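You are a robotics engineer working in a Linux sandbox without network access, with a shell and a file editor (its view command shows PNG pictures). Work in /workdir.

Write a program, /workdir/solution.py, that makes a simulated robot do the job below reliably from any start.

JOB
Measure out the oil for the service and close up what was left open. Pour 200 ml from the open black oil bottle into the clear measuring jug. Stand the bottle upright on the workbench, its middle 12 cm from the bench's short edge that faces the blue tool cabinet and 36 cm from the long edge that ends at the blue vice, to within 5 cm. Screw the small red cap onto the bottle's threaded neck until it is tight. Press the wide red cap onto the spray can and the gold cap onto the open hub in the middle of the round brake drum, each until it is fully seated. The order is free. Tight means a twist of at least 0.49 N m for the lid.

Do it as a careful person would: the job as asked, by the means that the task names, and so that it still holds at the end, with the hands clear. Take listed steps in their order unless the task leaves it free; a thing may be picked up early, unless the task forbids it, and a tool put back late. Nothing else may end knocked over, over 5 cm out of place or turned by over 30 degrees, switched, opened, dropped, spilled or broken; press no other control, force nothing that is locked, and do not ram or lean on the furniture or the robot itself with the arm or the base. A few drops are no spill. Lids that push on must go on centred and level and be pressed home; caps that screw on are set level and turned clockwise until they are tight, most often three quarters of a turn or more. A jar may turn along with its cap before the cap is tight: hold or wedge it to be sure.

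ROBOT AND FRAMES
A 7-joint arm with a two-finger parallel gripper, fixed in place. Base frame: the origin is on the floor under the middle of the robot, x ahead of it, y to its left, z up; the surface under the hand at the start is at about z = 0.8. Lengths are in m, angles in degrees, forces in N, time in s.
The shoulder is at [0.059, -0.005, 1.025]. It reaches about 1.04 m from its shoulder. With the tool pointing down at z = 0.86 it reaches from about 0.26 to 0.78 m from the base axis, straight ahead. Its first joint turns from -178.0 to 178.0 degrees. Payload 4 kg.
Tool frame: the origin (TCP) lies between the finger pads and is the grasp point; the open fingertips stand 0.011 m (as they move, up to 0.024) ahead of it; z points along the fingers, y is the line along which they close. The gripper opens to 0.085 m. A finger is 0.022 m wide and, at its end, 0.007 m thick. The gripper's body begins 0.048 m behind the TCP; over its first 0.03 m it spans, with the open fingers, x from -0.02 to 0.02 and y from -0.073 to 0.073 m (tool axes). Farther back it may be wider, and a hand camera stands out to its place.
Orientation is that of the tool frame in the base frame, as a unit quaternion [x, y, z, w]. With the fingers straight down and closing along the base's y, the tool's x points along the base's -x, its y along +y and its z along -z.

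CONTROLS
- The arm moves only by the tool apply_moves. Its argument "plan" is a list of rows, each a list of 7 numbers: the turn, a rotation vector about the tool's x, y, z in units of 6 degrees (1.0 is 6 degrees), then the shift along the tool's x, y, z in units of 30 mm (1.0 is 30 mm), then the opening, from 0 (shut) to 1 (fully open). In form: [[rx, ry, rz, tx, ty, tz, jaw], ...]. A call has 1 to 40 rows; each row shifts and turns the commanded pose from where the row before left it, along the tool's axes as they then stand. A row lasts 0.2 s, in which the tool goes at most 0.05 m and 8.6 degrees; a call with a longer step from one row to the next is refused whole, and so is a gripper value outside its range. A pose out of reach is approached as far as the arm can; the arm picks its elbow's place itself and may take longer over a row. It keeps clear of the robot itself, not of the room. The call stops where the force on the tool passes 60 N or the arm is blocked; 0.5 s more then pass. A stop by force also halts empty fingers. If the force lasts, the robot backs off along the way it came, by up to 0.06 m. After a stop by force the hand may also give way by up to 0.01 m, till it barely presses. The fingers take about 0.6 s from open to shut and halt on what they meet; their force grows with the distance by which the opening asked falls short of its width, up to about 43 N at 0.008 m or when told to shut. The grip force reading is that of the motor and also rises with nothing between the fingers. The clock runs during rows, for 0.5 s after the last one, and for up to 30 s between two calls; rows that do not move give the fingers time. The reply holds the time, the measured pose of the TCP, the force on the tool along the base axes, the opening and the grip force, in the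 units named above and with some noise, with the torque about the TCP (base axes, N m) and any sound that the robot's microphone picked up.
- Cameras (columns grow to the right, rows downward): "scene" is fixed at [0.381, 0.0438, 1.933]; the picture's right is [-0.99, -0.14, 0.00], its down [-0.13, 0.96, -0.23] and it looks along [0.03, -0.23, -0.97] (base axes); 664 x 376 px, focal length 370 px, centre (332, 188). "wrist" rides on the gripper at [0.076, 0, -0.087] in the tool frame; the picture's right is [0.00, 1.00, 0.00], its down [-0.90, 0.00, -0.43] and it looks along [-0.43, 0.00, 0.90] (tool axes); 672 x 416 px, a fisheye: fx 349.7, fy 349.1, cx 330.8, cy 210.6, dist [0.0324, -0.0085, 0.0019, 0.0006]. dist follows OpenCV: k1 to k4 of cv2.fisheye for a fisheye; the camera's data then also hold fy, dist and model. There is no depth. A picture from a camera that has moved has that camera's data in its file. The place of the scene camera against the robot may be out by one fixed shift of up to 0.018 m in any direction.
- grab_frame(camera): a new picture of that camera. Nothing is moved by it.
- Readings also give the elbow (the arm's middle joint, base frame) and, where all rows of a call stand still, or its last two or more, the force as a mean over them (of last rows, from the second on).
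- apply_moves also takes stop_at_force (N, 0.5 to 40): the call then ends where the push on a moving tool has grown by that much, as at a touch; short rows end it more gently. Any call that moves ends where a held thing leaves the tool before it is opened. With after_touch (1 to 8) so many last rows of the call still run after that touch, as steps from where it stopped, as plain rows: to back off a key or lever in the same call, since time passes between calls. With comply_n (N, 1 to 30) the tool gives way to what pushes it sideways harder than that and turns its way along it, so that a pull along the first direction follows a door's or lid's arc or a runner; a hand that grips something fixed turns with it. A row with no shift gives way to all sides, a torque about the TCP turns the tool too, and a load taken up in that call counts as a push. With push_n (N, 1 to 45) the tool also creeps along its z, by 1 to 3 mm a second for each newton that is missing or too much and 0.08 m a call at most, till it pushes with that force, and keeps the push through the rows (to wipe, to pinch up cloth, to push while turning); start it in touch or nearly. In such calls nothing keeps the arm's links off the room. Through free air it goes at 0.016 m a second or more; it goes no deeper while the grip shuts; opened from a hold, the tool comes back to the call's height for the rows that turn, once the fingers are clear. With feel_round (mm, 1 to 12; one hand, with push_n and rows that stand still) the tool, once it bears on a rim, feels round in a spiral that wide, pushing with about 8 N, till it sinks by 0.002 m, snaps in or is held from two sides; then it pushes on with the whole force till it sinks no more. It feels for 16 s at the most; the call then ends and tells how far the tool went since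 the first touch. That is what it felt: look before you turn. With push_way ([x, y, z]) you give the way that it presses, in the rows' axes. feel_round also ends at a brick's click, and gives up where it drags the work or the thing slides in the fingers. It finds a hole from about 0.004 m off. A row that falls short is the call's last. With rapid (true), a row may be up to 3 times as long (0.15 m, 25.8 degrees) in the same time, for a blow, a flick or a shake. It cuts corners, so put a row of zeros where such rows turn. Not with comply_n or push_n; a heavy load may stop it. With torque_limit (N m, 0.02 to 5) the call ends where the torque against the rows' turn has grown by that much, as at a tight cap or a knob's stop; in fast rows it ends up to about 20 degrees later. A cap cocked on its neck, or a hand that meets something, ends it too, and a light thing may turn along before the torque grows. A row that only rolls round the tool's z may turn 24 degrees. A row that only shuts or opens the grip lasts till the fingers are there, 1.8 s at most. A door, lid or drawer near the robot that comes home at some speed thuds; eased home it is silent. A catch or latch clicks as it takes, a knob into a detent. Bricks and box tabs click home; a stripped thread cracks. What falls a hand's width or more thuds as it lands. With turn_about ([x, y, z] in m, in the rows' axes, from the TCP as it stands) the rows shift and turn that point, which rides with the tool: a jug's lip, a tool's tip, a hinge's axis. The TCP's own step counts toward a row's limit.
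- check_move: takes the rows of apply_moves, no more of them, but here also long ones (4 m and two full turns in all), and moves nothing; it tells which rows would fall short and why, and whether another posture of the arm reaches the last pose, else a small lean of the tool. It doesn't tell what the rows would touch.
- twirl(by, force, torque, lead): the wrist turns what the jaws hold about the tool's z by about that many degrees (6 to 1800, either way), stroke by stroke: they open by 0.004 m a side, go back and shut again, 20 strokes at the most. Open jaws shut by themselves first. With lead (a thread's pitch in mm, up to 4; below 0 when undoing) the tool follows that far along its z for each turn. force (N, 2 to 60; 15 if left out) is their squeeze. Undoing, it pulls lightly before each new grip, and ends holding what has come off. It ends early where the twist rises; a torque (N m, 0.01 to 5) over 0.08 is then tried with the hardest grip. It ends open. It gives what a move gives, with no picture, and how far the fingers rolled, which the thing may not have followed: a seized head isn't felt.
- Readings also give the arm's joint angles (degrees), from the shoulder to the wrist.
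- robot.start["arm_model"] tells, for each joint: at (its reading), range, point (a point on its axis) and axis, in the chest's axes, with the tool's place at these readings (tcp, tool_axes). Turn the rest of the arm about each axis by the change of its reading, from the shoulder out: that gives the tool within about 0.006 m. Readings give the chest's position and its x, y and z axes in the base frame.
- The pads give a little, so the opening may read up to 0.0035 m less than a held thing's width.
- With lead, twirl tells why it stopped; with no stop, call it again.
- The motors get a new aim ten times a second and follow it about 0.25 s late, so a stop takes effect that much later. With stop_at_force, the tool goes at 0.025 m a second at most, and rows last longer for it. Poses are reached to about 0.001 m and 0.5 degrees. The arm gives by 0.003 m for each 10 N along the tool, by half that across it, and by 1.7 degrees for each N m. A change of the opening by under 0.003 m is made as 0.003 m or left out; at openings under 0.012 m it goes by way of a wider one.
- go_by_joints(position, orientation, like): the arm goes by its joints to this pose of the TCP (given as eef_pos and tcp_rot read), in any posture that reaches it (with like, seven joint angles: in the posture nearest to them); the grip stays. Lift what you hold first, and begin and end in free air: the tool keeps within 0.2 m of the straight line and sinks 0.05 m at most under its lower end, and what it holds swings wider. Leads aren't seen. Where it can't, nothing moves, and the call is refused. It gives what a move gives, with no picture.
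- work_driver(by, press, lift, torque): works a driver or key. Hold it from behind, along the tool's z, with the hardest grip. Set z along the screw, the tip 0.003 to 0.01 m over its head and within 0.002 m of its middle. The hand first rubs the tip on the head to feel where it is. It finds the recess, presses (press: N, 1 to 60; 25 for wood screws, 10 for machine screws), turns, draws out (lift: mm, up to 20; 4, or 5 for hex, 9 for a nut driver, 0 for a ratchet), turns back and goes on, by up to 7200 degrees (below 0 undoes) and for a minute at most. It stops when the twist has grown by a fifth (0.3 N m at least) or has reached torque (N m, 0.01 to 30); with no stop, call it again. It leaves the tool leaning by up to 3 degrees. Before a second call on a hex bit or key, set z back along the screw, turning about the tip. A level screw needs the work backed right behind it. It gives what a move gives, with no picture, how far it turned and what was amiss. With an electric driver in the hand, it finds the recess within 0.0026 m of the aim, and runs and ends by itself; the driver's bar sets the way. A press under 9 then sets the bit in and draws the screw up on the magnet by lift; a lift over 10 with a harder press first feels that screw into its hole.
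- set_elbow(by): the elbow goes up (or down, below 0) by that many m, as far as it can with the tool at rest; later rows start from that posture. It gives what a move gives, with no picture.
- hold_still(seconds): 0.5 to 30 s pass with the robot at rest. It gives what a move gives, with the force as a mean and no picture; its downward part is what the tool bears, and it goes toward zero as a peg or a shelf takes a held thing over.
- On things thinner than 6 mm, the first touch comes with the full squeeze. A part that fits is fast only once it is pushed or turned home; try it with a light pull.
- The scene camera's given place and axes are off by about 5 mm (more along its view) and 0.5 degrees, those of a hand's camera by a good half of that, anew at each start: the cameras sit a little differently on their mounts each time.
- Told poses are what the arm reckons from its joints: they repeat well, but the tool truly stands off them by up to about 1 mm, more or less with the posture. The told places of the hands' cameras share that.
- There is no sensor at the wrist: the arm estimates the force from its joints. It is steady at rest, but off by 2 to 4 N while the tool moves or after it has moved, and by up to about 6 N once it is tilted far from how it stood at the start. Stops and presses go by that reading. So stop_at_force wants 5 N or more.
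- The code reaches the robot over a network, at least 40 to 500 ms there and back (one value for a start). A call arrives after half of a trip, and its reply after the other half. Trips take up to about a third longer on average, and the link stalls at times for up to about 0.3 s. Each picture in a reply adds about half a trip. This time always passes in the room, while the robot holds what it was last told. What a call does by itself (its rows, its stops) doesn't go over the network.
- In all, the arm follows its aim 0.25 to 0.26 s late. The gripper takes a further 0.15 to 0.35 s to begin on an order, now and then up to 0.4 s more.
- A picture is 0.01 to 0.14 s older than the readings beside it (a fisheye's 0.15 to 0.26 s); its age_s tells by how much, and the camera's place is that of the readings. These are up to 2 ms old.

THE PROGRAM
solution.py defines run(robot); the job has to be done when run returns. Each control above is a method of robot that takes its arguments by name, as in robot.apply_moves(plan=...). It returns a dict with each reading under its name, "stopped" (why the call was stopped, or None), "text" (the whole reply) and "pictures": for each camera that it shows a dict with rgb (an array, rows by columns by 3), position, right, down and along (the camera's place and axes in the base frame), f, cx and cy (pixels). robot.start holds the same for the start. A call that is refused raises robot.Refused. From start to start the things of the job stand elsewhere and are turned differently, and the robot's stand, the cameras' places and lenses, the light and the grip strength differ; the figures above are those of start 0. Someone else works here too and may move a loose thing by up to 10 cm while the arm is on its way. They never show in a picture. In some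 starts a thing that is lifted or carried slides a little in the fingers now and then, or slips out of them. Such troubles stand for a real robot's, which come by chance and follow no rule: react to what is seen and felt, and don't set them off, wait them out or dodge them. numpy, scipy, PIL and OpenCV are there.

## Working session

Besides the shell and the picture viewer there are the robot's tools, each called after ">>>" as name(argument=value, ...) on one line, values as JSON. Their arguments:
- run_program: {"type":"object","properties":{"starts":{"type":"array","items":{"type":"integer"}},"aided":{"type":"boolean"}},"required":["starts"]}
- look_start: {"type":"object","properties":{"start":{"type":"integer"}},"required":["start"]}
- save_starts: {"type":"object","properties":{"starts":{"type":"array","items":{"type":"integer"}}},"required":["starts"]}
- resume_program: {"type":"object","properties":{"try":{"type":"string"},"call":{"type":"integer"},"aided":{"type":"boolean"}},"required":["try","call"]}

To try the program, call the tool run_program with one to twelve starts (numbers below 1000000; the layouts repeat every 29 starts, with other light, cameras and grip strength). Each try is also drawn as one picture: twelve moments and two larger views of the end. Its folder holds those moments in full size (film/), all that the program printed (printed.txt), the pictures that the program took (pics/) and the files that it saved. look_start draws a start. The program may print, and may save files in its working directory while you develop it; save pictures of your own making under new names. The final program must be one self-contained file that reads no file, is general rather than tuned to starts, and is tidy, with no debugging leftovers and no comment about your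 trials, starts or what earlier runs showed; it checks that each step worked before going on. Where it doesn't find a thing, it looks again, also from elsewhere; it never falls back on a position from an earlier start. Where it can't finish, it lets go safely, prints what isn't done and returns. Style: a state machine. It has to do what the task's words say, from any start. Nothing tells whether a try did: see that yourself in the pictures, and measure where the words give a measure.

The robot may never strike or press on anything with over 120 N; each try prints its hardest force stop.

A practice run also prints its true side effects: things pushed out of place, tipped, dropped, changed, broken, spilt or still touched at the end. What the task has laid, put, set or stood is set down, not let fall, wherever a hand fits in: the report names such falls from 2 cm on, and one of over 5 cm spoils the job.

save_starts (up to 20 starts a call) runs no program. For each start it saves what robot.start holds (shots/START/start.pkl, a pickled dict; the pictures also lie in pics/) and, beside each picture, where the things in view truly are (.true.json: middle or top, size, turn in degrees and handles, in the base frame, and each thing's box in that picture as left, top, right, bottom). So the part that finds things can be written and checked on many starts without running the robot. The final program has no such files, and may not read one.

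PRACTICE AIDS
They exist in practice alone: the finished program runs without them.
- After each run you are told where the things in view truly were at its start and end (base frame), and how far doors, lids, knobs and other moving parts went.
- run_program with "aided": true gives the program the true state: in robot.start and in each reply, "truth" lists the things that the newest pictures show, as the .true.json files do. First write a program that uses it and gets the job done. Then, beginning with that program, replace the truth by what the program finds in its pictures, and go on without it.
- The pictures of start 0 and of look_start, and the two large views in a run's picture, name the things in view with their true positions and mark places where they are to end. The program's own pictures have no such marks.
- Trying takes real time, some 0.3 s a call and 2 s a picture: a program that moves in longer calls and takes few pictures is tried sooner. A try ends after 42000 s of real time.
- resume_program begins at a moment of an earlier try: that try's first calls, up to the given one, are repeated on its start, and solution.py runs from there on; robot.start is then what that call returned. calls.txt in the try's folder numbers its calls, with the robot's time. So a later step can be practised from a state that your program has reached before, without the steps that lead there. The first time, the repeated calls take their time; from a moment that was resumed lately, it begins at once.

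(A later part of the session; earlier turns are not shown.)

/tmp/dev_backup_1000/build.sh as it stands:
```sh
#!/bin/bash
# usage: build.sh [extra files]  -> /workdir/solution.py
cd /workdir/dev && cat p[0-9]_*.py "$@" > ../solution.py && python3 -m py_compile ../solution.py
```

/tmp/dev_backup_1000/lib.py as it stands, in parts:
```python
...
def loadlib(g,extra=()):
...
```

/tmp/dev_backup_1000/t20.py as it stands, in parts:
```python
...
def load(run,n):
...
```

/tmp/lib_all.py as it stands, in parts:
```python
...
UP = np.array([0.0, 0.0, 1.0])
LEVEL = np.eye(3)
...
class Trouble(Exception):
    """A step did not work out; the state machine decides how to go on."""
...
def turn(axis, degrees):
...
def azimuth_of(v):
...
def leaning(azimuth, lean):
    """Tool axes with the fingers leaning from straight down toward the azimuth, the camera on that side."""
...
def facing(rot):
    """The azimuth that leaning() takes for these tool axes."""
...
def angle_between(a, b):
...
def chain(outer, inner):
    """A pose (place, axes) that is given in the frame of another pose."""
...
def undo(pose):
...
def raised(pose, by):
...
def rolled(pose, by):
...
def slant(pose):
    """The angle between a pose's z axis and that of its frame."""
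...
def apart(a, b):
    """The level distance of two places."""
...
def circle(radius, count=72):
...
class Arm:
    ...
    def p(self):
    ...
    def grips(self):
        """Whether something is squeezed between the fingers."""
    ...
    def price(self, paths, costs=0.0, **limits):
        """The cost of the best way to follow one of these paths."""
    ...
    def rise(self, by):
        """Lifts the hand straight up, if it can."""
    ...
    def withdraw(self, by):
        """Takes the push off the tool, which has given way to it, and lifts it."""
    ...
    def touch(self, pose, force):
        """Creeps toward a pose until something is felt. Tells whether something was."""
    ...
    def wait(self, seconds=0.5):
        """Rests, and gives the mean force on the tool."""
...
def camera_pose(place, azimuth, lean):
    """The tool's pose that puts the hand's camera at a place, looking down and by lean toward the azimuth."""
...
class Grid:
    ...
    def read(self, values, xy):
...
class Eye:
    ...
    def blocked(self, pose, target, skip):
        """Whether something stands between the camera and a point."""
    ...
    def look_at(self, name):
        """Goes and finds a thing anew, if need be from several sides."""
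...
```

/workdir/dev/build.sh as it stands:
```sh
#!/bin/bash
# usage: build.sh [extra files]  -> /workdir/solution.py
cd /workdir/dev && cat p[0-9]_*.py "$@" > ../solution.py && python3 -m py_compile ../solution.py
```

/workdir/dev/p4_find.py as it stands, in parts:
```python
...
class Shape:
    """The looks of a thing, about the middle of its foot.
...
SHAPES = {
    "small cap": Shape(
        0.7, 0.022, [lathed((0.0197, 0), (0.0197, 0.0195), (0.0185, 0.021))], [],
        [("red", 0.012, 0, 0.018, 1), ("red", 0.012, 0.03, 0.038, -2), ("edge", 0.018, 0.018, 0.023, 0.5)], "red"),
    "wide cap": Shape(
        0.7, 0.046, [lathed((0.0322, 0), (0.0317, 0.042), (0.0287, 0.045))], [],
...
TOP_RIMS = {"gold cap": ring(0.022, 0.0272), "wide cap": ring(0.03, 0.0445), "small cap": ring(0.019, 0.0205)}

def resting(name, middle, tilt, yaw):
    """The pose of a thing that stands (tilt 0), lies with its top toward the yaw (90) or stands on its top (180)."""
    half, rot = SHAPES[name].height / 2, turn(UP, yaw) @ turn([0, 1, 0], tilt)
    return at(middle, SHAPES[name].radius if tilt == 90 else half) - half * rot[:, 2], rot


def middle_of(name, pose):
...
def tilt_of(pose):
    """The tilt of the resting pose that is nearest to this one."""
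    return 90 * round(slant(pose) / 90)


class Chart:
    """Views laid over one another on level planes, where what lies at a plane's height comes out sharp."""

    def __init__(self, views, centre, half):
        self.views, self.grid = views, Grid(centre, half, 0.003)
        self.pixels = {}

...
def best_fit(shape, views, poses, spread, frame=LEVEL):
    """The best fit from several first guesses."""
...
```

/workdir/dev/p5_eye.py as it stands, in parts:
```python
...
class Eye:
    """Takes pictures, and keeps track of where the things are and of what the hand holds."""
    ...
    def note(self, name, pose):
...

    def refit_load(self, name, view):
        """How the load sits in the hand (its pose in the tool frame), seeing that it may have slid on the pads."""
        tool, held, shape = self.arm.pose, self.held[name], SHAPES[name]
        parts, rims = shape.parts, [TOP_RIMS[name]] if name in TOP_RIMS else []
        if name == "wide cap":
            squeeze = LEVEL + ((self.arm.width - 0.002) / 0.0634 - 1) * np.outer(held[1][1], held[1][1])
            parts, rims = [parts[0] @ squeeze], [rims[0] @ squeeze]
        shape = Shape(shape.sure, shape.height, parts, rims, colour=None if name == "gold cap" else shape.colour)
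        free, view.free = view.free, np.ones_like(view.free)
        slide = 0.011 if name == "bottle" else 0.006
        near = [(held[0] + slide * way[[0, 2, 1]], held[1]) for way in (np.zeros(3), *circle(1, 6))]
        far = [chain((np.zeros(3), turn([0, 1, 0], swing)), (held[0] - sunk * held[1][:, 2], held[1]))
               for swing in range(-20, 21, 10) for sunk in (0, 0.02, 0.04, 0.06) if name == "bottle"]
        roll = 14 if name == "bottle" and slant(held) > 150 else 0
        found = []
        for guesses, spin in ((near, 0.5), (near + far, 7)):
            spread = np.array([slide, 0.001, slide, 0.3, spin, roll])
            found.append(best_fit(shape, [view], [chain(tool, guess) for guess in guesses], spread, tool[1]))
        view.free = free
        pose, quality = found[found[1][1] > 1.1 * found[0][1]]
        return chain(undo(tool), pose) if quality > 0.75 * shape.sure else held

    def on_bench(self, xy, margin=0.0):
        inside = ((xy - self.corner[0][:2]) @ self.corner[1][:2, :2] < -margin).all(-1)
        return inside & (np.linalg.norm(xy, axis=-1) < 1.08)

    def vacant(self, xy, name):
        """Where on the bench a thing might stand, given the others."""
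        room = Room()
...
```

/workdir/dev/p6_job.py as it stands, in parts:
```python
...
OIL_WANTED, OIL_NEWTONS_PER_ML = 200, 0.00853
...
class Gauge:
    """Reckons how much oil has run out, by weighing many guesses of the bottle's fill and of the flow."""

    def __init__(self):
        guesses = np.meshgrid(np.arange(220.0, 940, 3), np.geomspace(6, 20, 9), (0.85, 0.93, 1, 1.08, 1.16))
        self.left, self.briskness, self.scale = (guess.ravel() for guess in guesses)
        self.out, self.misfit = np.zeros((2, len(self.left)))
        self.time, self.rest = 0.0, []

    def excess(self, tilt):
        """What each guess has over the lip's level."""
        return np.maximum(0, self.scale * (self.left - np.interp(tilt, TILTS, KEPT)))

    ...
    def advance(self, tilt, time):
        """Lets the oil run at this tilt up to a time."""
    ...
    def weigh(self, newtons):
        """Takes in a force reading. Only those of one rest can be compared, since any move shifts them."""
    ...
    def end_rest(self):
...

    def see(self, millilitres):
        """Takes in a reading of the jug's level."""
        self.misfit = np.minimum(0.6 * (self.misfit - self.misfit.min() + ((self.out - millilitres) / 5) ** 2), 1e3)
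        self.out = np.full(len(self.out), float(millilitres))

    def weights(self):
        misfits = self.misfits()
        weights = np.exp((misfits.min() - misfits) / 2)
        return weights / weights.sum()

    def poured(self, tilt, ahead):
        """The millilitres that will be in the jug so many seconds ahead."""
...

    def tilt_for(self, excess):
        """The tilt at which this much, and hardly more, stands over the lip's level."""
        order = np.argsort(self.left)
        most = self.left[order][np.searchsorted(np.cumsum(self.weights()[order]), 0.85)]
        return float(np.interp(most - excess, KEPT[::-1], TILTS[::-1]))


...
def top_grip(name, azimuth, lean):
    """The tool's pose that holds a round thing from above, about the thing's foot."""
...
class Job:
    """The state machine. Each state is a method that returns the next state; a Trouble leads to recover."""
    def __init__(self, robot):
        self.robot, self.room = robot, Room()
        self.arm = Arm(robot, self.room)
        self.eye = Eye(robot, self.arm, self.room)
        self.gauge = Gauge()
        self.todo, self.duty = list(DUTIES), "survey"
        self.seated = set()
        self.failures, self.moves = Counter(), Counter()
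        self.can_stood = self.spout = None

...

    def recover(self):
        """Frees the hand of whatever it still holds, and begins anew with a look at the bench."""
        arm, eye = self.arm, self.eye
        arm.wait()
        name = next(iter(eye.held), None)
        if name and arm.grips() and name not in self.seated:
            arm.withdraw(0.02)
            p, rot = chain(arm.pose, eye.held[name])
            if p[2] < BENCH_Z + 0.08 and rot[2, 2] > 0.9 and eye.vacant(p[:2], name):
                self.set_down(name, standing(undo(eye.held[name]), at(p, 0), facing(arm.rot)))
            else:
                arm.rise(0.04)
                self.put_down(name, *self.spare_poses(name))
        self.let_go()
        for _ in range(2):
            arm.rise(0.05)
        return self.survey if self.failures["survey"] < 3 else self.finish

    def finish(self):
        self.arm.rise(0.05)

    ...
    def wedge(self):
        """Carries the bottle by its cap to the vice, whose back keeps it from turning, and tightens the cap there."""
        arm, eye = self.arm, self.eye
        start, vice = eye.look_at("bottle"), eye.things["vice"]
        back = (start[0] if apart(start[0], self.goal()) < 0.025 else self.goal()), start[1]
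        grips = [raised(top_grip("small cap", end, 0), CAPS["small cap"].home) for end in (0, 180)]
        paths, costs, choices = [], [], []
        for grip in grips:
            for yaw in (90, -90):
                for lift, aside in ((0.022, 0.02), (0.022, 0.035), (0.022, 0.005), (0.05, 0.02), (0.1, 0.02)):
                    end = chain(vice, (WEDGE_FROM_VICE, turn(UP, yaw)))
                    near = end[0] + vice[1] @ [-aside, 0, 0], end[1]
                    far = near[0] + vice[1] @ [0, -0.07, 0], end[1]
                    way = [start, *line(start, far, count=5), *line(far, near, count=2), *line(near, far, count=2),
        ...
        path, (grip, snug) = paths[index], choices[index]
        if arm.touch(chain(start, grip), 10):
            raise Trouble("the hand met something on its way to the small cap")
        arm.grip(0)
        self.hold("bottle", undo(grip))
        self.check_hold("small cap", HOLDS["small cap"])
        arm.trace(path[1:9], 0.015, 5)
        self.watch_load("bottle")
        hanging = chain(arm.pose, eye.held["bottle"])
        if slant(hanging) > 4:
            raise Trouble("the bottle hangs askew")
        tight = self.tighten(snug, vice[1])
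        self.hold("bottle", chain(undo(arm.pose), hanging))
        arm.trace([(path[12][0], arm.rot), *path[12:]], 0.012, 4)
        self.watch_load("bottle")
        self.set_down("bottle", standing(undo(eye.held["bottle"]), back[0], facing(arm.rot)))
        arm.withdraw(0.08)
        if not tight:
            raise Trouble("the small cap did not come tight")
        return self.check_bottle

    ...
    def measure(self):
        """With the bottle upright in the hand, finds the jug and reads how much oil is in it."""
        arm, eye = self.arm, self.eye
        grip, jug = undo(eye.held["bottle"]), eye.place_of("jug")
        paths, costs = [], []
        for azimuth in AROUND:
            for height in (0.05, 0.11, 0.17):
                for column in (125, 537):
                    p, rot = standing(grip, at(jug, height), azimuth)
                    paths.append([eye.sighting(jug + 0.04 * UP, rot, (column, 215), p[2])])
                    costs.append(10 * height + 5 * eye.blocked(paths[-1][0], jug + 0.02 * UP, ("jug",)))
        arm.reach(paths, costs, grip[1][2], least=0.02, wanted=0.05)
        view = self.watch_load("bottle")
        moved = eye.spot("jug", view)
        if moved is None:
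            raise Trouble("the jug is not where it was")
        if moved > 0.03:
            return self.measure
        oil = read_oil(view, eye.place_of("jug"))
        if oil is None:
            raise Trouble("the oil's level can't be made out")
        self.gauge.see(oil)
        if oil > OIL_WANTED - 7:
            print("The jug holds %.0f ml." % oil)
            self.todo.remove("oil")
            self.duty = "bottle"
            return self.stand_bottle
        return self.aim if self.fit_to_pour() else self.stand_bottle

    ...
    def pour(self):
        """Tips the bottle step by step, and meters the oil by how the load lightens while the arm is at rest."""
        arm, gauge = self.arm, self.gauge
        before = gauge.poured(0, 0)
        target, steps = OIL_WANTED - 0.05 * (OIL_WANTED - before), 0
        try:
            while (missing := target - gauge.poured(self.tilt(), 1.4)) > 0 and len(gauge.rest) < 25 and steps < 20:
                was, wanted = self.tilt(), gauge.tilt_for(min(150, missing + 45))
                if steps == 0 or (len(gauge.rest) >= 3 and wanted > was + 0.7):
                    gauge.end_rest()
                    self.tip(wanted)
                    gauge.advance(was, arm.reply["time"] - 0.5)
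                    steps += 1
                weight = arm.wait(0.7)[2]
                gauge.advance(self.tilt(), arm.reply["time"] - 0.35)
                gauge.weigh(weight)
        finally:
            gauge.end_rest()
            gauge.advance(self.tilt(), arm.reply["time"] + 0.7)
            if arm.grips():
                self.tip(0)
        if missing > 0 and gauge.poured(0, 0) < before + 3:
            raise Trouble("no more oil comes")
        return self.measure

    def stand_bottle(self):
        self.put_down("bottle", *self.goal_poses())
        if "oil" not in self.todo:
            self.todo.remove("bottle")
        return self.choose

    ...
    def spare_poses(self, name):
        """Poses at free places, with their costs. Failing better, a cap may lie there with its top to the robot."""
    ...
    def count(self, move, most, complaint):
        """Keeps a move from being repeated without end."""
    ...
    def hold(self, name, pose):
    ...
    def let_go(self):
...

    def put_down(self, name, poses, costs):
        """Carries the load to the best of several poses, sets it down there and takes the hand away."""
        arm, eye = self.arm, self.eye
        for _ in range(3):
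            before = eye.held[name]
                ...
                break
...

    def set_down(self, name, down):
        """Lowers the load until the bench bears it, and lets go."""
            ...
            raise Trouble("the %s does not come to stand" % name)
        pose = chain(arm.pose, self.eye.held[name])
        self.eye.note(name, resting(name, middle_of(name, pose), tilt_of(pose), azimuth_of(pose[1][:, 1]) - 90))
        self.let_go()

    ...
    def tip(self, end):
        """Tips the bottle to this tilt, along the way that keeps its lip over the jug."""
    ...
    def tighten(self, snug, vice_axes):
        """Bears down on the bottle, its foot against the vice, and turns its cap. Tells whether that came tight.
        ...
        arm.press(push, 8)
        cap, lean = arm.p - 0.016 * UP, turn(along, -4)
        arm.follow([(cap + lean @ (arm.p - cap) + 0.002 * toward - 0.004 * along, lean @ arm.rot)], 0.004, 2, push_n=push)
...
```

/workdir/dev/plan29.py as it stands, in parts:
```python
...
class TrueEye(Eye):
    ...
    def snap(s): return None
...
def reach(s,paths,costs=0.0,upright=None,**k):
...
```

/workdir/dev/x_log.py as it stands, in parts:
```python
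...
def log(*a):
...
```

```bash
cd /workdir/dev; cat exp15.py; cat plan29.py; cat lib.py
```

```text
def run(robot):
    job=_JOB[0]=Job(_Robot(robot)); arm,eye=job.arm,job.eye; job.survey()
    st=int(os.getcwd().split('start')[-1]); rng=np.random.default_rng(st)
    for k,name in enumerate(('small cap','gold cap','wide cap')):
        try:
            tilt=(90,150)[(st+k)%2]; job.duty=name
            eye.look_at(name)
            leans=(0,15,25,35,45) if tilt==90 else (-45,-35)
            grips=[tip_grip(name,0,az,l,HOLDS[name].width) for l in leans for az in AROUND]
            if job.price_of_taking(name,eye.things[name],grips,0.0)==np.inf:
                gs=[top_grip(name,az,l) for l in (0,15,25,35,45) for az in AROUND]
                job.take(name,gs,0.0,HOLDS[name]); job.put_down(name,*job.spare_poses(name)); eye.look_at(name)
            job.take(name,grips,0.0,HOLDS[name]); grip=undo(eye.held[name])
            poses=[]; costs=[]
            for place in eye.free_places():
                for yaw in AROUND:
                    for h in (0.004,0.02,0.04,0.06):
                        for sg in (1,-1):
                            R=turn(UP,yaw)@turn(grip[1][:,1],sg*tilt); half=SHAPES[name].height/2
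                            poses.append((at(place,SHAPES[name].radius+h)-half*R[:,2],R)); costs.append(100*h+rng.uniform(0,1))
            paths=[[raised(chain(p,grip),0.08),chain(p,grip),raised(chain(p,grip),0.15)] for p in poses]
            i=arm.reach(paths,costs,skip=('bench',),laden=range(1)); arm.trace([paths[i][1]],0.02); job.let_go(); arm.trace([backed(arm.pose,0.04),paths[i][2]])
            log('LAID',name,tilt,'axis',poses[i][1][:,2].round(2),'at',poses[i][0].round(3))
            mid=poses[i][0]+poses[i][1][:,2]*half; eye.note(name,(at(mid,0),LEVEL)); eye.face(name,0.4,70)
            t=_TRUTH[0].get(name); log('TRUE',t)
            if t: eye.note(name,(at(t['centre'],0),LEVEL))
            for d,steep,aside in ((0.33,70,0),(0.22,60,0),(0.22,50,90),(0.22,50,-90),(0.22,60,180),(0.2,90,0)):
                eye.face(name,d,steep,aside); log('VIEW',_N[0],name)
        except Trouble as e:
            log('FAILED',name,e); job.recover()
    eye.survey([])
# dry planning over all layouts with truth instead of vision
from lib import *
loadlib(globals(),['x_truth.py'])
class TrueEye(Eye):
    def survey(s,names,swing=0):
        if s.corner is not None: return []
        T=s.T; Rb=turn(UP,T['yaw']); s.corner=at(T['corner'],0),Rb; s.note('vice',(at(T['B'](.2545,.43),0),Rb))
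        T['jug']=T['jugbox']-0.015*heading(T['jug_yaw'])[:2]
        for n in names:
            k=n.split()[0]; s.note(n,(at(T[k],0),turn(UP,T.get(k+'_yaw',0))))
        g=Grid(0.6*heading(azimuth_of(s.middle)),0.6,0.003); xy=g.points(0)[...,:2]; b=(xy-T['B'](0,0))@Rb[:2,:2]
        d=np.minimum(np.linalg.norm(xy-T['head'],axis=-1)-0.068,np.hypot(np.maximum(0,b[...,0]+0.36),np.maximum(0,0.1-b[...,1])))
        s.room.layers=[(g,d,CLUTTER_HEIGHT)]; s.bare=g,np.ones_like(d)
        s.arm.reach([[camera_pose(at(0.53*heading(azimuth_of(s.middle)-24),0.52),azimuth_of(s.middle)-24,-3)]])
        return []
    def snap(s): return None
    def past_load(s,v): return v
    def refit_load(s,n,v): return s.held[n]
    def spot(s,*a): return 0.0
    def follow_others(s,*a): return False
read_oil=lambda *a: LV.pop(0)
def best_fit(sh,v,g,sp): return (g[0][0],j.eye.things['bottle'][1]@turn(UP,37)),1
Job.check_hold=lambda *a:None
Job.fit_to_pour=lambda s:True
Arm.grips=lambda s:bool(j.eye.held)
Job.tighten=lambda s,*a:(s.arm.roll([2]*22),True)[1]
def _press(s,*a,**k): s.sounds='snap'
Arm.press=_press
_touch=Arm.touch
def touch(s,p,f): _touch(s,p,f); return f==7
Arm.touch=touch
Gauge.poured=lambda s,t,a: 200 if t>92 or s.time>1e5 else 0
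Gauge.tilt_for=lambda s,e: STEEPEST
_reach=Arm.reach
def reach(s,paths,costs=0.0,upright=None,**k):
    nm=sys._getframe(1).f_code.co_name
    if nm in('face','survey'): return _reach(s,paths,costs,upright,**k)
    o=s.options(paths,**k); t=time.time(); i=_reach(s,paths,costs,upright,**k); c=min(x[0] for x in o if x[1]==i)
    if nm=='take' and sys._getframe(2).f_code.co_name=='shift': nm='SHIFT'
    if nm=='take' and sys._getframe(2).f_code.co_name=='fetch_cap': nm='FETCH'
    R=paths[i][-1][1]; print('%s %d/%.1f/%.0f'%(nm[:5],len(o),c,np.degrees(np.arccos(-np.clip(R[2,2],-1,1)))),end='|'); return i
Arm.reach=reach
def make(i):
    global LV,j
    LV=[0,200]; rb=Dry(i,Kinematics); j=Job(rb); j.eye=TrueEye(rb,j.arm,j.room); j.eye.T=layout(i); return j
if __name__=='__main__':
  for i in map(int,sys.argv[1:]):
    make(i); t=time.time(); print(i,end=' ')
    j.run(); print(' %.0fs'%(time.time()-t),flush=True)
import glob,pickle,json,sys,time
def loadlib(g,extra=()):
    src=''.join(open(f).read() for f in sorted(glob.glob('/workdir/dev/p[0-9]_*.py'))+list(extra))
    open('/tmp/lib_all.py','w').write(src)
    exec(compile(src,'/tmp/lib_all.py','exec'),g)
class Still:
    class Refused(Exception): pass
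    def __init__(s,i): s.start=pickle.load(open(f'/workdir/shots/{i}/start.pkl','rb'))
import numpy as np
from scipy.spatial.transform import Rotation as _R
class Dry(Still):
    """kinematics-only stand-in"""
    def __init__(s,i,K):
        super().__init__(i); s.kin=K(s.start); s.q=np.radians(s.start['joint angles']); s.w=0.085; s.t=0; s.log=[]; s.sync()
    def sync(s):
        p,R=s.kin.forward(s.q)[:2]; s.p,s.R=p[0],R[0]
    def rep(s,stopped=None):
        s.log.append(s.q.copy())
        return {'time':s.t,'eef_pos':s.p.tolist(),'tcp_rot':_R.from_matrix(s.R).as_quat().tolist(),'joint angles':np.degrees(s.q).tolist(),'gripper_width':s.w,'grasp_force':0,'stopped':stopped,'text':'','force':[0,0,0],'mean force':[0,0,0],'torque':[0,0,0],'pictures':{}}
    def go_by_joints(s,position,orientation,like): s.q=np.radians(like); s.sync(); s.t+=3; return s.rep()
    def hold_still(s,seconds): s.t+=seconds; return s.rep()
    def grab_frame(s,camera): r=s.rep(); r['pictures']=s.start['pictures']; return r
    def _go(s,plan):
        q,p,R=s.q,s.p,s.R
        for r in plan:
            p=p+R@np.array(r[3:6])*0.03; R=R@_R.from_rotvec(np.array(r[:3])*6,degrees=True).as_matrix()
            q2,ok=s.kin.inverse(p,R,q,10)
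            if not ok[0]: return q,False
            q=q2[0]
        return q,True
    def check_move(s,plan): return {'text':'every row is in reach' if s._go(plan)[1] else 'would fall short'}
    def apply_moves(s,plan,**k):
        s.q,ok=s._go(plan); s.sync(); s.w=plan[-1][6]*0.085; s.t+=0.2*len(plan)+0.5; return s.rep()
```

```bash
cd /workdir/dev; python3 - <<'E'
import re
def sub(f,a,b):
    s=open(f).read(); assert s.count(a)==1,(f,a,s.count(a)); open(f,'w').write(s.replace(a,b))
# eye: refit through the cap for a hanging bottle
s=open('p5_eye.py').read()
a=s.index('    def refit_load'); b=s.index('    def on_bench')
s=s[:a]+'''    def refit_load(self, name, view):
        """How the load sits in the hand (its pose in the tool frame), seeing that it may have slid on the pads."""
        held = self.held[name]
        if name == "bottle" and slant(held) > 140:
            return chain(self.fit_in_hand("small cap", chain(held, CAP_ON_BOTTLE), view), undo(CAP_ON_BOTTLE))
        return self.fit_in_hand(name, held, view)

    def fit_in_hand(self, name, held, view):
        tool, shape = self.arm.pose, SHAPES[name]
        parts, rims = shape.parts, [TOP_RIMS[name]] if name in TOP_RIMS else []
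        if name == "wide cap":
            squeeze = LEVEL + ((self.arm.width - 0.002) / 0.0634 - 1) * np.outer(held[1][1], held[1][1])
            parts, rims = [parts[0] @ squeeze], [rims[0] @ squeeze]
        shape = Shape(shape.sure, shape.height, parts, rims, colour=None if name == "gold cap" else shape.colour)
        free, view.free = view.free, np.ones_like(view.free)
        slide = 0.011 if name == "bottle" else 0.006
        near = [(held[0] + slide * way[[0, 2, 1]], held[1]) for way in (np.zeros(3), *circle(1, 6))]
        far = [chain((np.zeros(3), turn([0, 1, 0], swing)), (held[0] - sunk * held[1][:, 2], held[1]))
               for swing in range(-20, 21, 10) for sunk in (0, 0.02, 0.04, 0.06) if name == "bottle"]
        found = []
        for guesses, spin in ((near, 0.5), (near + far, 7)):
            spread = np.array([slide, 0.001, slide, 0.3, spin, 0])
            found.append(best_fit(shape, [view], [chain(tool, guess) for guess in guesses], spread, tool[1]))
        view.free = free
        pose, quality = found[found[1][1] > 1.1 * found[0][1]]
        return chain(undo(tool), pose) if quality > 0.75 * shape.sure else held

'''+s[b:]
open('p5_eye.py','w').write(s)
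sub('p4_find.py','''

def resting(''','''CAP_ON_BOTTLE = 0.205 * UP, LEVEL


def resting(''')
sub('p4_find.py','''    return 90 * round(slant(pose) / 90)
''','''    return 90 * round(slant(pose) / 90)


def settled(name, pose):
    """The resting pose on the bench that is nearest to this one."""
    middle, tilt = resting(name, middle_of(name, pose), tilt_of(pose), 0), tilt_of(pose)
    rot = turn(np.cross(UP, pose[1][:, 2]) + 1e-12, tilt - slant(pose)) @ pose[1]
    return middle_of(name, middle) - SHAPES[name].height / 2 * rot[:, 2], rot
''')
sub('p6_job.py','''CAPS["small cap"].home) for end in (0, 180)]''','''CAPS["small cap"].home - 0.008) for end in (0, 180)]''')
sub('p6_job.py','arm.p - 0.016 * UP, turn(along, -4)','arm.p - 0.008 * UP, turn(along, -4)')
E
cat > t35.py <<'E'
from t20 import *
from types import SimpleNamespace as NS
for run,ns in (('035_start4',(31,32)),('035_start8',(42,50,58,66,74)),('035_start15',(37,38,39,40,47,48,49,50))):
    for n in ns:
        try: d,v=load(run,n)
        except FileNotFoundError: continue
        if 'bottle' not in d['held']: continue
        e=Eye.__new__(Eye); e.arm=NS(pose=(d['p'],d['R']),width=d['w']); e.held=d['held']
        a=e.refit_load('bottle',v); W=chain(e.arm.pose,a); t=d['truth']['bottle']; b=d['held']['bottle']
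        print(run,n,'same' if np.allclose(a[0],b[0]) else '', 'chg',(1e3*(middle_of('bottle',a)-middle_of('bottle',b))).round(1),round(angle_between(a[1],b[1]),1),'err',(1e3*(np.array(t['centre'])-middle_of('bottle',W))).round(1),'tilt',t['tilt'],round(slant(W),1))
E
python3 t35.py
```

```text
035_start4 31  chg [ 5.5 -0.5 -2. ] 2.4 err [ 0.5 -5.2 -2.5] tilt 1 2.5
035_start4 32  chg [ 3.2 -3.9  0.3] 1.8 err [-5.1 -2.3 -1.9] tilt 0 2.8
035_start8 42  chg [ 4.8  1.3 -2.2] 2.0 err [-1.4 -5.  -2.8] tilt 0 2.0
035_start8 50  chg [ 3.8  0.7 -2.6] 1.8 err [-0.1 -5.  -2.3] tilt 0 1.8
035_start8 58  chg [ 5.6  0.4 -2.4] 2.2 err [-0.6 -5.  -2.1] tilt 0 2.2
035_start8 66  chg [ 3.5  3.2 -2.4] 2.1 err [-2.2 -4.8 -2.8] tilt 1 2.2
035_start8 74  chg [4.  0.6 0.7] 2.5 err [-0.  -4.9 -0.2] tilt 0 2.3
035_start15 37  chg [ 3.   1.4 -0.2] 2.2 err [-3.2  1.8  1.1] tilt 0 2.5
035_start15 38  chg [ 3.2 -4.2  0.4] 2.3 err [-2.1  0.9 -0.4] tilt 2 2.4
035_start15 47  chg [ 5.2 -0.6  2.9] 4.0 err [-6.1  0.3  2.2] tilt 1 3.8
035_start15 48  chg [ 5.9 -1.1 -2.2] 2.0 err [-3.5  2.2 -1.6] tilt 3 2.4
```

```bash
cd /workdir/dev; cat > ed.py <<'E'
def sub(f,a,b):
    s=open(f).read(); assert s.count(a)==1,(f,a,s.count(a)); open(f,'w').write(s.replace(a,b))
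def between(f,a,b,new):
    s=open(f).read(); assert s.count(a)==1,(f,a,s.count(a)); i=s.index(a); j=s.index(b,i+1); open(f,'w').write(s[:i]+new+s[j:])
E
python3 - <<'E'
from ed import *
between('p5_eye.py','''        if name == "bottle" and slant(held) > 140:''','    def fit_in_hand','''        if name != "bottle" or slant(held) < 140:
            return self.fit_in_hand(name, held, view)
        cap = chain(held, CAP_ON_BOTTLE)
        place, rot = self.fit_in_hand("small cap", cap, view)
        return chain((place, rot if angle_between(rot, cap[1]) > 6 else cap[1]), undo(CAP_ON_BOTTLE))

''')
between('p6_job.py','    def recover(self):','    def finish','''    def recover(self):
        """Frees the hand of whatever it still holds, and begins anew with a look at the bench."""
        arm = self.arm
        arm.wait()
        name = next(iter(self.eye.held), None)
        if name and arm.grips() and name not in self.seated:
            self.moves["unload"] += 1
            if self.moves["unload"] < 4:
                self.unload(name)
            else:
                arm.touch(raised(arm.pose, -0.5), 7)
        self.moves["unload"] = 0
        self.let_go()
        for _ in range(2):
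            arm.rise(0.05)
        return self.survey if self.failures["survey"] < 3 else self.finish

''')
sub('p6_job.py','''    def put_down(self''','''    def unload(self, name):
        """Sets the load down right below if it hangs low over a vacant place, and else at a free place."""
        arm, eye = self.arm, self.eye
        arm.withdraw(0.02)
        pose = chain(arm.pose, eye.held[name])
        rest = settled(name, pose)
        if pose[0][2] < rest[0][2] + 0.08 and angle_between(pose[1], rest[1]) < 25 and eye.vacant(rest[0][:2], name):
            self.set_down(name, chain(rest, undo(eye.held[name])))
        else:
            arm.rise(0.04)
            self.put_down(name, *self.spare_poses(name))

    def put_down(self''')
sub('p6_job.py','''        pose = chain(arm.pose, self.eye.held[name])
        self.eye.note(name, resting(name, middle_of(name, pose), tilt_of(pose), azimuth_of(pose[1][:, 1]) - 90))
''','''        self.eye.note(name, settled(name, chain(arm.pose, self.eye.held[name])))
''')
between('p6_job.py','    def __init__(self):\n        guesses','    def excess','''    def __init__(self, poured=0.0, left=None):
        """Begins with what is in the jug, and with what an earlier gauge took to be left in the bottle."""
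        guesses = np.meshgrid(np.arange(150.0, 940, 3), np.geomspace(8, 26, 9), (0.85, 0.93, 1, 1.08, 1.16))
        self.left, self.briskness, self.scale = (guess.ravel() for guess in guesses)
        self.out = np.full(len(self.left), poured)
        self.misfit = ((self.left - left) / 25) ** 2 if left else 0 * self.left
        self.time, self.rest = 0.0, []

''')
between('p6_job.py','    def see(self','    def weights','')
sub('p6_job.py','''    def tilt_for(''','''    def remains(self):
        """What is left in the bottle, or None as long as nothing has been weighed."""
        return float(self.weights() @ self.left) if self.time else None

    def tilt_for(''')
sub('p6_job.py','''        self.gauge.see(oil)
''','''        self.oil = oil
''')
sub('p6_job.py','''        self.gauge = Gauge()
''','''        self.oil, self.oil_left = 0.0, None
''')
between('p6_job.py','''        arm, gauge = self.arm, self.gauge''','    def stand_bottle','''        arm, gauge = self.arm, Gauge(self.oil, self.oil_left)
        target, steps = OIL_WANTED - 0.075 * (OIL_WANTED - self.oil), 0
        try:
            while (missing := target - gauge.poured(self.tilt(), 1.4)) > 0 and len(gauge.rest) < 25 and steps < 20:
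                was, wanted = self.tilt(), gauge.tilt_for(min(150, missing + 50))
                if steps == 0 or (len(gauge.rest) >= 3 and wanted > was + 0.7):
                    gauge.end_rest()
                    self.tip(wanted)
                    gauge.advance(was, arm.reply["time"] - 0.1)
                    steps += 1
                weight = arm.wait(0.7)[2]
                gauge.advance(self.tilt(), arm.reply["time"] - 0.35)
                gauge.weigh(weight)
        finally:
            gauge.end_rest()
            gauge.advance(self.tilt(), arm.reply["time"] + 0.9)
            self.oil_left = gauge.remains()
            if arm.grips():
                self.tip(0)
        if missing > 0 and gauge.poured(0, 0) < self.oil + 3:
            raise Trouble("no more oil comes")
        return self.measure

''')
between('p6_job.py','    def remains(self):','    def tilt_for','''    def remains(self):
        return float(self.weights() @ self.left)

''')
E
sed -n 1,62p p6_job.py; python3 t35.py
```

```text
# --------------------------------------------------------------------------------------------------------- oil

OIL_WANTED, OIL_NEWTONS_PER_ML = 200, 0.00853
DRY_TILT, STEEPEST = 55, 102
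# The millilitres that the bottle keeps at each tilt, with a broad side down.
TILTS = (0, 45, 60, 65, 70, 73, 76, 78, 80, 82, 94, STEEPEST)
KEPT = (949, 940, 913, 890, 852, 817, 765, 717, 648, 564, 84, 0)


class Gauge:
    """Reckons how much oil has run out, by weighing many guesses of the bottle's fill and of the flow."""

    def __init__(self, poured=0.0, left=None):
        """Begins with what is in the jug, and with what an earlier gauge took to be left in the bottle."""
        guesses = np.meshgrid(np.arange(150.0, 940, 3), np.geomspace(8, 26, 9), (0.85, 0.93, 1, 1.08, 1.16))
        self.left, self.briskness, self.scale = (guess.ravel() for guess in guesses)
        self.out = np.full(len(self.left), poured)
        self.misfit = ((self.left - left) / 25) ** 2 if left else 0 * self.left
        self.time, self.rest = 0.0, []

    def excess(self, tilt):
        """What each guess has over the lip's level."""
        return np.maximum(0, self.scale * (self.left - np.interp(tilt, TILTS, KEPT)))

    def flow(self, tilt):
        return self.briskness * (self.excess(tilt) / 100) ** 1.5

    def advance(self, tilt, time):
        """Lets the oil run at this tilt up to a time."""
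        for _ in range(8):
            flowed = self.flow(tilt) * max(0, time - self.time) / 8
            self.out, self.left = self.out + flowed, self.left - flowed / self.scale
        self.time = max(time, self.time)

    def weigh(self, newtons):
        """Takes in a force reading. Only those of one rest can be compared, since any move shifts them."""
        self.rest.append(newtons / OIL_NEWTONS_PER_ML - self.out)

    def misfits(self):
        return self.misfit + (len(self.rest) * np.var(self.rest, 0) / 3.0 ** 2 if self.rest else 0)

    def end_rest(self):
        self.misfit, self.rest = self.misfits(), []

    def weights(self):
        misfits = self.misfits()
        weights = np.exp((misfits.min() - misfits) / 2)
        return weights / weights.sum()

    def poured(self, tilt, ahead):
        """The millilitres that will be in the jug so many seconds ahead."""
        return float(self.weights() @ (self.out + ahead * self.flow(tilt)))

    def remains(self):
        return float(self.weights() @ self.left)

    def tilt_for(self, excess):
        """The tilt at which this much, and hardly more, stands over the lip's level."""
        order = np.argsort(self.left)
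        most = self.left[order][np.searchsorted(np.cumsum(self.weights()[order]), 0.85)]
        return float(np.interp(most - excess, KEPT[::-1], TILTS[::-1]))

035_start4 31  chg [ 1.8  0.8 -1.9] 0.0 err [-0.8 -1.5 -2.4] tilt 1 0.5
035_start4 32  chg [ 0.6 -2.4  0.3] 0.0 err [-5.2  0.7 -1.8] tilt 0 2.6
035_start8 42  chg [ 1.6  0.7 -2.1] 0.0 err [-0.7 -1.7 -2.7] tilt 0 0.0
035_start8 50  chg [ 0.8  0.7 -2.5] 0.0 err [-0.1 -2.  -2.3] tilt 0 0.3
035_start8 58  chg [ 2.   0.4 -2.4] 0.0 err [-0.7 -1.4 -2. ] tilt 0 0.2
035_start8 66  chg [ 0.7  1.2 -2.4] 0.0 err [-0.2 -2.  -2.7] tilt 1 0.1
035_start8 74  chg [-0.1  0.4  0.8] 0.0 err [ 0.2 -0.9 -0.2] tilt 0 0.2
035_start15 37  chg [-0.5  0.5 -0.2] 0.0 err [0.3 0.9 1.2] tilt 0 0.3
035_start15 38  chg [-0.3 -3.2  0.5] 0.0 err [ 0.8 -1.3 -0.3] tilt 2 1.3
035_start15 47  chg [-1.2  0.7  3.1] 0.0 err [0.4 1.6 2.4] tilt 1 0.2
035_start15 48  chg [ 2.6 -0.7 -2.2] 0.0 err [-0.8  0.2 -1.5] tilt 3 1.4
```

```bash
cd /workdir/dev; python3 - <<'E'
from ed import *
sub('p6_job.py','''        hanging = chain(arm.pose, eye.held["bottle"])
        if slant(hanging) > 4:
            raise Trouble("the bottle hangs askew")
        tight = self.tighten(snug, vice[1])
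        self.hold("bottle", chain(undo(arm.pose), hanging))
''','''        if apart(chain(arm.pose, eye.held["bottle"])[0], arm.p) > 0.012 or eye.held["bottle"][0][2] > 0.228:
            raise Trouble("the bottle has slid in the fingers")
        tight = self.tighten(snug, vice[1])
        self.hold("bottle", rolled(eye.held["bottle"], facing(path[8][1]) - facing(arm.rot)))
''')
E
cat > x_oilviews.py <<'E'
def _finish(self,_f=Job.finish):
    eye,arm=self.eye,self.arm
    try:
        _f(self); eye.look_at('jug'); jug,R=eye.things['jug']; scale=azimuth_of(R[:,0])-90; target=jug+0.03*UP
        def view(choices,costs,tag):
            poses=[[camera_pose(target-d*leaning(az,90-el)[:,2],az+off,90-el-up)] for d,az,el,off,up in choices]
            costs=[c+5*eye.blocked(p[0],jug+0.01*UP,('jug',)) for c,p in zip(costs,poses)]
            if arm.price(poses,costs,least=0.025,wanted=0.04)<4.5:
                i=arm.reach(poses,costs,least=0.025,wanted=0.04); eye.snap(); log('OILVIEW',_N[0],tag,choices[i])
        for tag,base in (('near',scale+180),('far',scale)):
            ch=[(d,base+a,el,0,up) for d in (0.19,0.23,0.28) for a in (0,-20,20,-40,40) for el in (20,28,36,45) for up in (10,20)]
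            view(ch,[abs(c[1]-base)/60+c[2]/30+(c[0]-0.19)*10 for c in ch],tag)
        for k,a in enumerate((-70,-35,0,35,70)):
            ch=[(0.41,azimuth_of(jug)+a,44,s*33,10) for s in (1,-1)]
            view(ch,[0.5*(k%2),0.5*(1-k%2)],'usual')
    except Trouble as e: log('oilviews',e)
Job.finish=_finish
E
./build.sh x_log.py x_oilviews.py; OMP_NUM_THREADS=1 timeout 500 python3 plan29.py 3 7 2>&1 | tail; python3 -c "
import numpy as np
from lib import *
loadlib(globals())
g=raised(top_grip('small cap',0,0),0.197); print(undo(g))"
```

```text
3 take 879/0.2/15|set_c 37/0.1/15|take 153/0.2/25|set_c 19/0.1/25|take 7/1.4/54|measu 391/0.2/54|aim 86/0.4/97|measu 391/0.2/54|The jug holds 200 ml.
put_d 229/0.2/54|take 69/0.5/0|set_c 17/0.6/0|wedge 65/0.4/0| 13s
7 take 887/0.1/15|set_c 32/0.1/15|take 329/0.1/25|set_c 18/0.1/25|SHIFT 374/0.2/0|take 36/0.6/62|measu 200/0.1/62|aim 87/0.2/96|measu 200/0.2/62|The jug holds 200 ml.
put_d 175/0.4/62|take 79/0.2/0|set_c 13/0.3/0|wedge 66/0.3/0| 16s
(array([0.       , 0.       , 0.2228641]), array([[ 1.,  0.,  0.],
       [ 0., -1.,  0.],
       [ 0.,  0., -1.]]))
```

```bash
cd /workdir/dev; python3 - <<'E'
from ed import *
sub('p6_job.py','''        if apart(chain(arm.pose, eye.held["bottle"])[0], arm.p) > 0.012 or eye.held["bottle"][0][2] > 0.228:
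''','''        if np.linalg.norm(eye.held["bottle"][0] - undo(grip)[0]) > 0.008:
''')
E
./build.sh x_log.py x_oilviews.py
```

```text
(no output)
```

>>> run_program(starts=[8,21,23,12,5,26], aided=true)

```text
start 8: the program ran to its end; ended at 643 s after 365 calls; force stops 0; side effects: none; picture: runs/036_start8/film.png
truly, at the start (base frame, m): motor oil bottle middle [0.49, 0.583, 0.911], turned -177.0 degrees; measuring jug middle [0.388, 0.72, 0.872], turned 0.0 degrees; workbench top top [0.55, 0.63, 0.8], turned 180.0 degrees; penetrating oil can middle [0.628, 0.647, 0.881], turned -68.0 degrees; brake drum middle [0.768, 0.206, 0.834], turned -39.0 degrees; vice jaw middle [0.24, 0.2, 0.87], slid to -0.0 (shut 0.0, open 0.08); vice screw bar middle [0.165, 0.2, 0.846], turned to -0.0 degrees (shut 0.0, open 200.0); grease cap middle [0.53, 0.19, 0.815], turned 180.0 degrees; lid middle [0.43, 0.31, 0.811], turned 180.0 degrees
truly, at the end (base frame, m): motor oil bottle middle [0.354, 0.442, 0.911], turned -98.0 degrees; measuring jug middle [0.388, 0.72, 0.872], turned 0.0 degrees; workbench top top [0.55, 0.63, 0.8], turned 180.0 degrees; penetrating oil can middle [0.628, 0.647, 0.881], turned -68.0 degrees; brake drum middle [0.768, 0.206, 0.834], turned -39.0 degrees; lid middle [0.628, 0.647, 0.953], turned -69.0 degrees; lid middle [0.354, 0.442, 1.016], turned 164.0 degrees; mower cylinder head middle [0.49, 0.42, 0.818], turned -166.0 degrees; thick extension bar middle [0.822, 0.572, 0.807], turned -168.0 degrees; steel parts dish middle [0.72, 0.78, 0.821], turned 180.0 degrees; wheel nut middle [0.763, 0.255, 0.856], turned -39.0 degrees; wheel nut middle [0.718, 0.201, 0.856], turned -39.0 degrees; first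 side latch middle [0.881, 0.346, 0.835], turned to 55.0 degrees (shut 0.0, open 80.0); grease cap middle [0.768, 0.206, 0.875], turned 165.0 degrees; three-eighths drive socket middle [0.932, 0.616, 0.825], turned 51.0 degrees; three-eighths drive socket middle [0.938, 0.593, 0.825], turned 169.0 degrees
truly, parts that move: vice jaw slides from 0 (shut) to 80 (open) mm: -0 at the start, -0 to -0 on the way, 0 at the end; vice screw bar turns from 0 (shut) to 200 (open) degrees: -0 at the start, -0 to -0 on the way, 0 at the end; first side latch turns from 0 (shut) to 80 (open) degrees: 55 at the start, 55 to 55 on the way, 55 at the end; second front latch turns from 0 (shut) to 80 (open) degrees: 55 at the start, 55 to 55 on the way, 55 at the end
set_cap: the arm was stopped on its way: the held thing left the tool; the commanded pose is now the measured one
The jug holds 199 ml.

start 21: the program ran to its end; ended at 741 s after 368 calls; force stops 0; side effects: none; picture: runs/036_start21/film.png
truly, at the start (base frame, m): motor oil bottle middle [0.516, -0.007, 0.911], turned 135.0 degrees; measuring jug middle [0.712, -0.056, 0.872], turned 16.0 degrees; workbench top top [0.693, -0.156, 0.8], turned 135.0 degrees; penetrating oil can middle [0.648, -0.327, 0.881], turned -137.0 degrees; brake drum middle [0.621, -0.544, 0.834], turned -53.0 degrees; spark plug middle [0.502, -0.262, 0.843], turned 149.0 degrees; lid middle [0.382, -0.297, 0.811], turned 135.0 degrees; mower cylinder head middle [0.502, -0.262, 0.818], turned 149.0 degrees; vice jaw middle [0.169, -0.24, 0.87], slid to -0.0 (shut 0.0, open 0.08); grease cap middle [0.368, -0.453, 0.815], turned 135.0 degrees; vice screw bar middle [0.117, -0.187, 0.846], turned to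 -0.0 degrees (shut 0.0, open 200.0)
truly, at the end (base frame, m): motor oil bottle middle [0.435, -0.17, 0.911], turned 78.0 degrees; measuring jug middle [0.712, -0.056, 0.872], turned 16.0 degrees; workbench top top [0.693, -0.156, 0.8], turned 135.0 degrees; penetrating oil can middle [0.616, -0.307, 0.881], turned -137.0 degrees; brake drum middle [0.621, -0.544, 0.834], turned -53.0 degrees; lid middle [0.435, -0.17, 1.016], turned -7.0 degrees; spark plug middle [0.502, -0.262, 0.843], turned 149.0 degrees; mower cylinder head middle [0.502, -0.262, 0.818], turned 149.0 degrees; shop rag middle [0.844, 0.169, 0.801], its own corners [[1.041, 0.193, 0.802], [0.837, 0.355, 0.802], [0.667, 0.152, 0.801], [0.869, -0.01, 0.803]], 100% lying open; lid middle [0.616, -0.307, 0.953], turned 143.0 degrees
truly, parts that move: vice jaw slides from 0 (shut) to 80 (open) mm: -0 at the start, -0 to -0 on the way, 0 at the end; vice screw bar turns from 0 (shut) to 200 (open) degrees: -0 at the start, -0 to -0 on the way, 0 at the end; first side latch turns from 0 (shut) to 80 (open) degrees: 55 at the start, 55 to 55 on the way, 55 at the end
aim: no way found for the arm
The jug holds 237 ml.
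run_down: the bottle does not show under the hand

start 23: the program ran to its end; ended at 550 s after 300 calls; force stops 0; side effects: none; picture: runs/036_start23/film.png
truly, at the start (base frame, m): motor oil bottle middle [0.374, 0.316, 0.911], turned 173.0 degrees; measuring jug middle [0.408, 0.463, 0.872], turned 75.0 degrees; workbench top top [0.65, 0.43, 0.8], turned 180.0 degrees; penetrating oil can middle [0.63, 0.366, 0.881], turned -18.0 degrees; brake drum middle [0.807, -0.001, 0.834], turned 135.0 degrees; spark plug middle [0.59, 0.22, 0.843], turned -166.0 degrees; vice jaw middle [0.34, 0.0, 0.87], slid to -0.0 (shut 0.0, open 0.08); lid middle [0.53, 0.11, 0.811], turned 180.0 degrees; mower cylinder head middle [0.59, 0.22, 0.818], turned -166.0 degrees; vice screw bar middle [0.265, 0.0, 0.846], turned to -0.0 degrees (shut 0.0, open 200.0)
truly, at the end (base frame, m): motor oil bottle middle [0.458, 0.244, 0.911], turned -100.0 degrees; measuring jug middle [0.408, 0.463, 0.872], turned 75.0 degrees; workbench top top [0.65, 0.43, 0.8], turned 180.0 degrees; penetrating oil can middle [0.63, 0.366, 0.881], turned -18.0 degrees; brake drum middle [0.807, -0.001, 0.834], turned 135.0 degrees; lid middle [0.458, 0.244, 1.016], turned 16.0 degrees; vice jaw middle [0.34, 0.0, 0.87], slid to 0.0 (shut 0.0, open 0.08); vice screw bar middle [0.265, 0.0, 0.846], turned to 0.0 degrees (shut 0.0, open 200.0); spark plug middle [0.59, 0.22, 0.843], turned -166.0 degrees; mower cylinder head middle [0.59, 0.22, 0.818], turned -166.0 degrees; lid middle [0.63, 0.366, 0.953], turned -164.0 degrees
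truly, parts that move: vice jaw slides from 0 (shut) to 80 (open) mm: -0 at the start, -0 to -0 on the way, 0 at the end; vice screw bar turns from 0 (shut) to 200 (open) degrees: -0 at the start, -0 to -0 on the way, 0 at the end; first side latch turns from 0 (shut) to 80 (open) degrees: 55 at the start, 55 to 55 on the way, 55 at the end
take_cap: a move fell short: stopped in row 4: the held thing left the tool; the commanded pose is now the measured one
The jug holds 199 ml.

start 12: the program ran to its end; ended at 398 s after 226 calls; force stops 0; side effects: none; picture: runs/036_start12/film.png
truly, at the start (base frame, m): motor oil bottle middle [0.452, 0.377, 0.911], turned -85.0 degrees; measuring jug middle [0.631, 0.296, 0.872], turned 80.0 degrees; workbench top top [0.65, 0.33, 0.8], turned 180.0 degrees; penetrating oil can middle [0.806, 0.252, 0.881], turned -173.0 degrees; brake drum middle [0.877, 0.011, 0.834], turned -96.0 degrees
truly, at the end (base frame, m): motor oil bottle middle [0.456, 0.144, 0.911], turned -130.0 degrees; measuring jug middle [0.631, 0.296, 0.872], turned 80.0 degrees; workbench top top [0.65, 0.33, 0.8], turned 180.0 degrees; penetrating oil can middle [0.805, 0.251, 0.881], turned -173.0 degrees; brake drum middle [0.877, 0.011, 0.834], turned -96.0 degrees; spark plug middle [0.59, 0.12, 0.843], turned -166.0 degrees; mower cylinder head middle [0.59, 0.12, 0.818], turned -166.0 degrees; wheel nut middle [0.838, -0.021, 0.856], turned -96.0 degrees; wheel nut middle [0.845, 0.049, 0.856], turned -96.0 degrees; lid middle [0.456, 0.144, 1.016], turned -15.0 degrees; grease cap middle [0.877, 0.011, 0.875], turned -164.0 degrees; lid middle [0.805, 0.251, 0.953], turned 153.0 degrees; wheel nut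 middle [0.909, -0.028, 0.856], turned -96.0 degrees; wheel nut middle [0.916, 0.042, 0.856], turned -96.0 degrees; first side latch middle [0.981, 0.046, 0.835], turned to 55.0 degrees (shut 0.0, open 80.0); vice jaw middle [0.34, -0.1, 0.87], slid to 0.0 (shut 0.0, open 0.08)
truly, parts that move: vice jaw slides from 0 (shut) to 80 (open) mm: -0 at the start, -0 to -0 on the way, 0 at the end; vice screw bar turns from 0 (shut) to 200 (open) degrees: -0 at the start, -0 to -0 on the way, 0 at the end; first side latch turns from 0 (shut) to 80 (open) degrees: 55 at the start, 55 to 55 on the way, 55 at the end
The jug holds 195 ml.

start 5: the program ran to its end; ended at 588 s after 314 calls; force stops 0; side effects: none; picture: runs/036_start5/film.png
truly, at the start (base frame, m): motor oil bottle middle [0.385, 0.242, 0.911], turned 179.0 degrees; measuring jug middle [0.389, 0.429, 0.872], turned 12.0 degrees; workbench top top [0.55, 0.33, 0.8], turned 180.0 degrees; penetrating oil can middle [0.615, 0.167, 0.881], turned -99.0 degrees; brake drum middle [0.76, -0.098, 0.834], turned -86.0 degrees; lid middle [0.43, 0.01, 0.811], turned 180.0 degrees; spark plug middle [0.49, 0.12, 0.843], turned -166.0 degrees; vice jaw middle [0.24, -0.1, 0.87], slid to -0.0 (shut 0.0, open 0.08); mower cylinder head middle [0.49, 0.12, 0.818], turned -166.0 degrees; vice screw bar middle [0.165, -0.1, 0.846], turned to -0.0 degrees (shut 0.0, open 200.0); grease cap middle [0.53, -0.11, 0.815], turned 180.0 degrees
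truly, at the end (base frame, m): motor oil bottle middle [0.355, 0.165, 0.911], turned 121.0 degrees; measuring jug middle [0.389, 0.429, 0.872], turned 12.0 degrees; workbench top top [0.55, 0.33, 0.8], turned 180.0 degrees; penetrating oil can middle [0.615, 0.167, 0.881], turned -99.0 degrees; brake drum middle [0.76, -0.098, 0.834], turned -86.0 degrees; lid middle [0.615, 0.167, 0.953], turned -5.0 degrees; lid middle [0.355, 0.165, 1.016], turned 176.0 degrees; mower cylinder head middle [0.49, 0.12, 0.818], turned -166.0 degrees; thick extension bar middle [0.822, 0.272, 0.807], turned -168.0 degrees; wheel nut middle [0.722, -0.066, 0.856], turned -86.0 degrees; steel parts dish middle [0.72, 0.48, 0.821], turned 180.0 degrees; grease cap middle [0.76, -0.098, 0.875], turned -127.0 degrees; wheel nut middle [0.793, -0.06, 0.856], turned -86.0 degrees; wheel nut middle [0.727, -0.136, 0.856], turned -86.0 degrees; first side latch middle [0.881, 0.046, 0.835], turned to 55.0 degrees (shut 0.0, open 80.0); vice jaw middle [0.24, -0.1, 0.87], slid to 0.0 (shut 0.0, open 0.08)
truly, parts that move: vice jaw slides from 0 (shut) to 80 (open) mm: -0 at the start, -0 to -0 on the way, 0 at the end; vice screw bar turns from 0 (shut) to 200 (open) degrees: -0 at the start, -0 to -0 on the way, 0 at the end; first side latch turns from 0 (shut) to 80 (open) degrees: 55 at the start, 55 to 55 on the way, 55 at the end; second front latch turns from 0 (shut) to 80 (open) degrees: 55 at the start, 55 to 55 on the way, 55 at the end
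set_cap: the arm was stopped on its way: the held thing left the tool; the commanded pose is now the measured one
The jug holds 201 ml.

start 26: the program ran to its end; ended at 453 s after 250 calls; force stops 0; side effects: none; picture: runs/036_start26/film.png
truly, at the start (base frame, m): motor oil bottle middle [0.353, 0.463, 0.911], turned 47.0 degrees; measuring jug middle [0.223, 0.559, 0.872], turned 122.0 degrees; workbench top top [0.297, 0.552, 0.8], turned -135.0 degrees; penetrating oil can middle [0.402, 0.677, 0.881], turned 57.0 degrees; brake drum middle [0.731, 0.413, 0.834], turned -117.0 degrees
truly, at the end (base frame, m): motor oil bottle middle [0.288, 0.286, 0.911], turned 90.0 degrees; measuring jug middle [0.223, 0.559, 0.872], turned 122.0 degrees; workbench top top [0.297, 0.552, 0.8], turned -135.0 degrees; penetrating oil can middle [0.403, 0.674, 0.881], turned 57.0 degrees; brake drum middle [0.731, 0.413, 0.834], turned -117.0 degrees; spark plug middle [0.403, 0.361, 0.843], turned -121.0 degrees; lid middle [0.288, 0.286, 1.016], turned 163.0 degrees; mower cylinder head middle [0.403, 0.361, 0.818], turned -121.0 degrees; wheel nut middle [0.683, 0.398, 0.856], turned -117.0 degrees; lid middle [0.403, 0.674, 0.953], turned -122.0 degrees; grease cap middle [0.731, 0.413, 0.875], turned -120.0 degrees; wheel nut middle [0.716, 0.461, 0.856], turned -117.0 degrees; wheel nut middle [0.746, 0.365, 0.856], turned -117.0 degrees; wheel nut middle [0.779, 0.428, 0.856], turned -117.0 degrees; thick extension bar middle [0.53, 0.703, 0.807], turned -123.0 degrees; vice jaw middle [0.382, 0.028, 0.87], slid to 0.0 (shut 0.0, open 0.08)
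truly, parts that move: vice jaw slides from 0 (shut) to 80 (open) mm: -0 at the start, -0 to -0 on the way, 0 at the end; vice screw bar turns from 0 (shut) to 200 (open) degrees: -0 at the start, -0 to -0 on the way, 0 at the end; first side latch turns from 0 (shut) to 80 (open) degrees: 55 at the start, 55 to 55 on the way, 55 at the end
The jug holds 228 ml.
set_cap: the small cap does not go onto its seat
```

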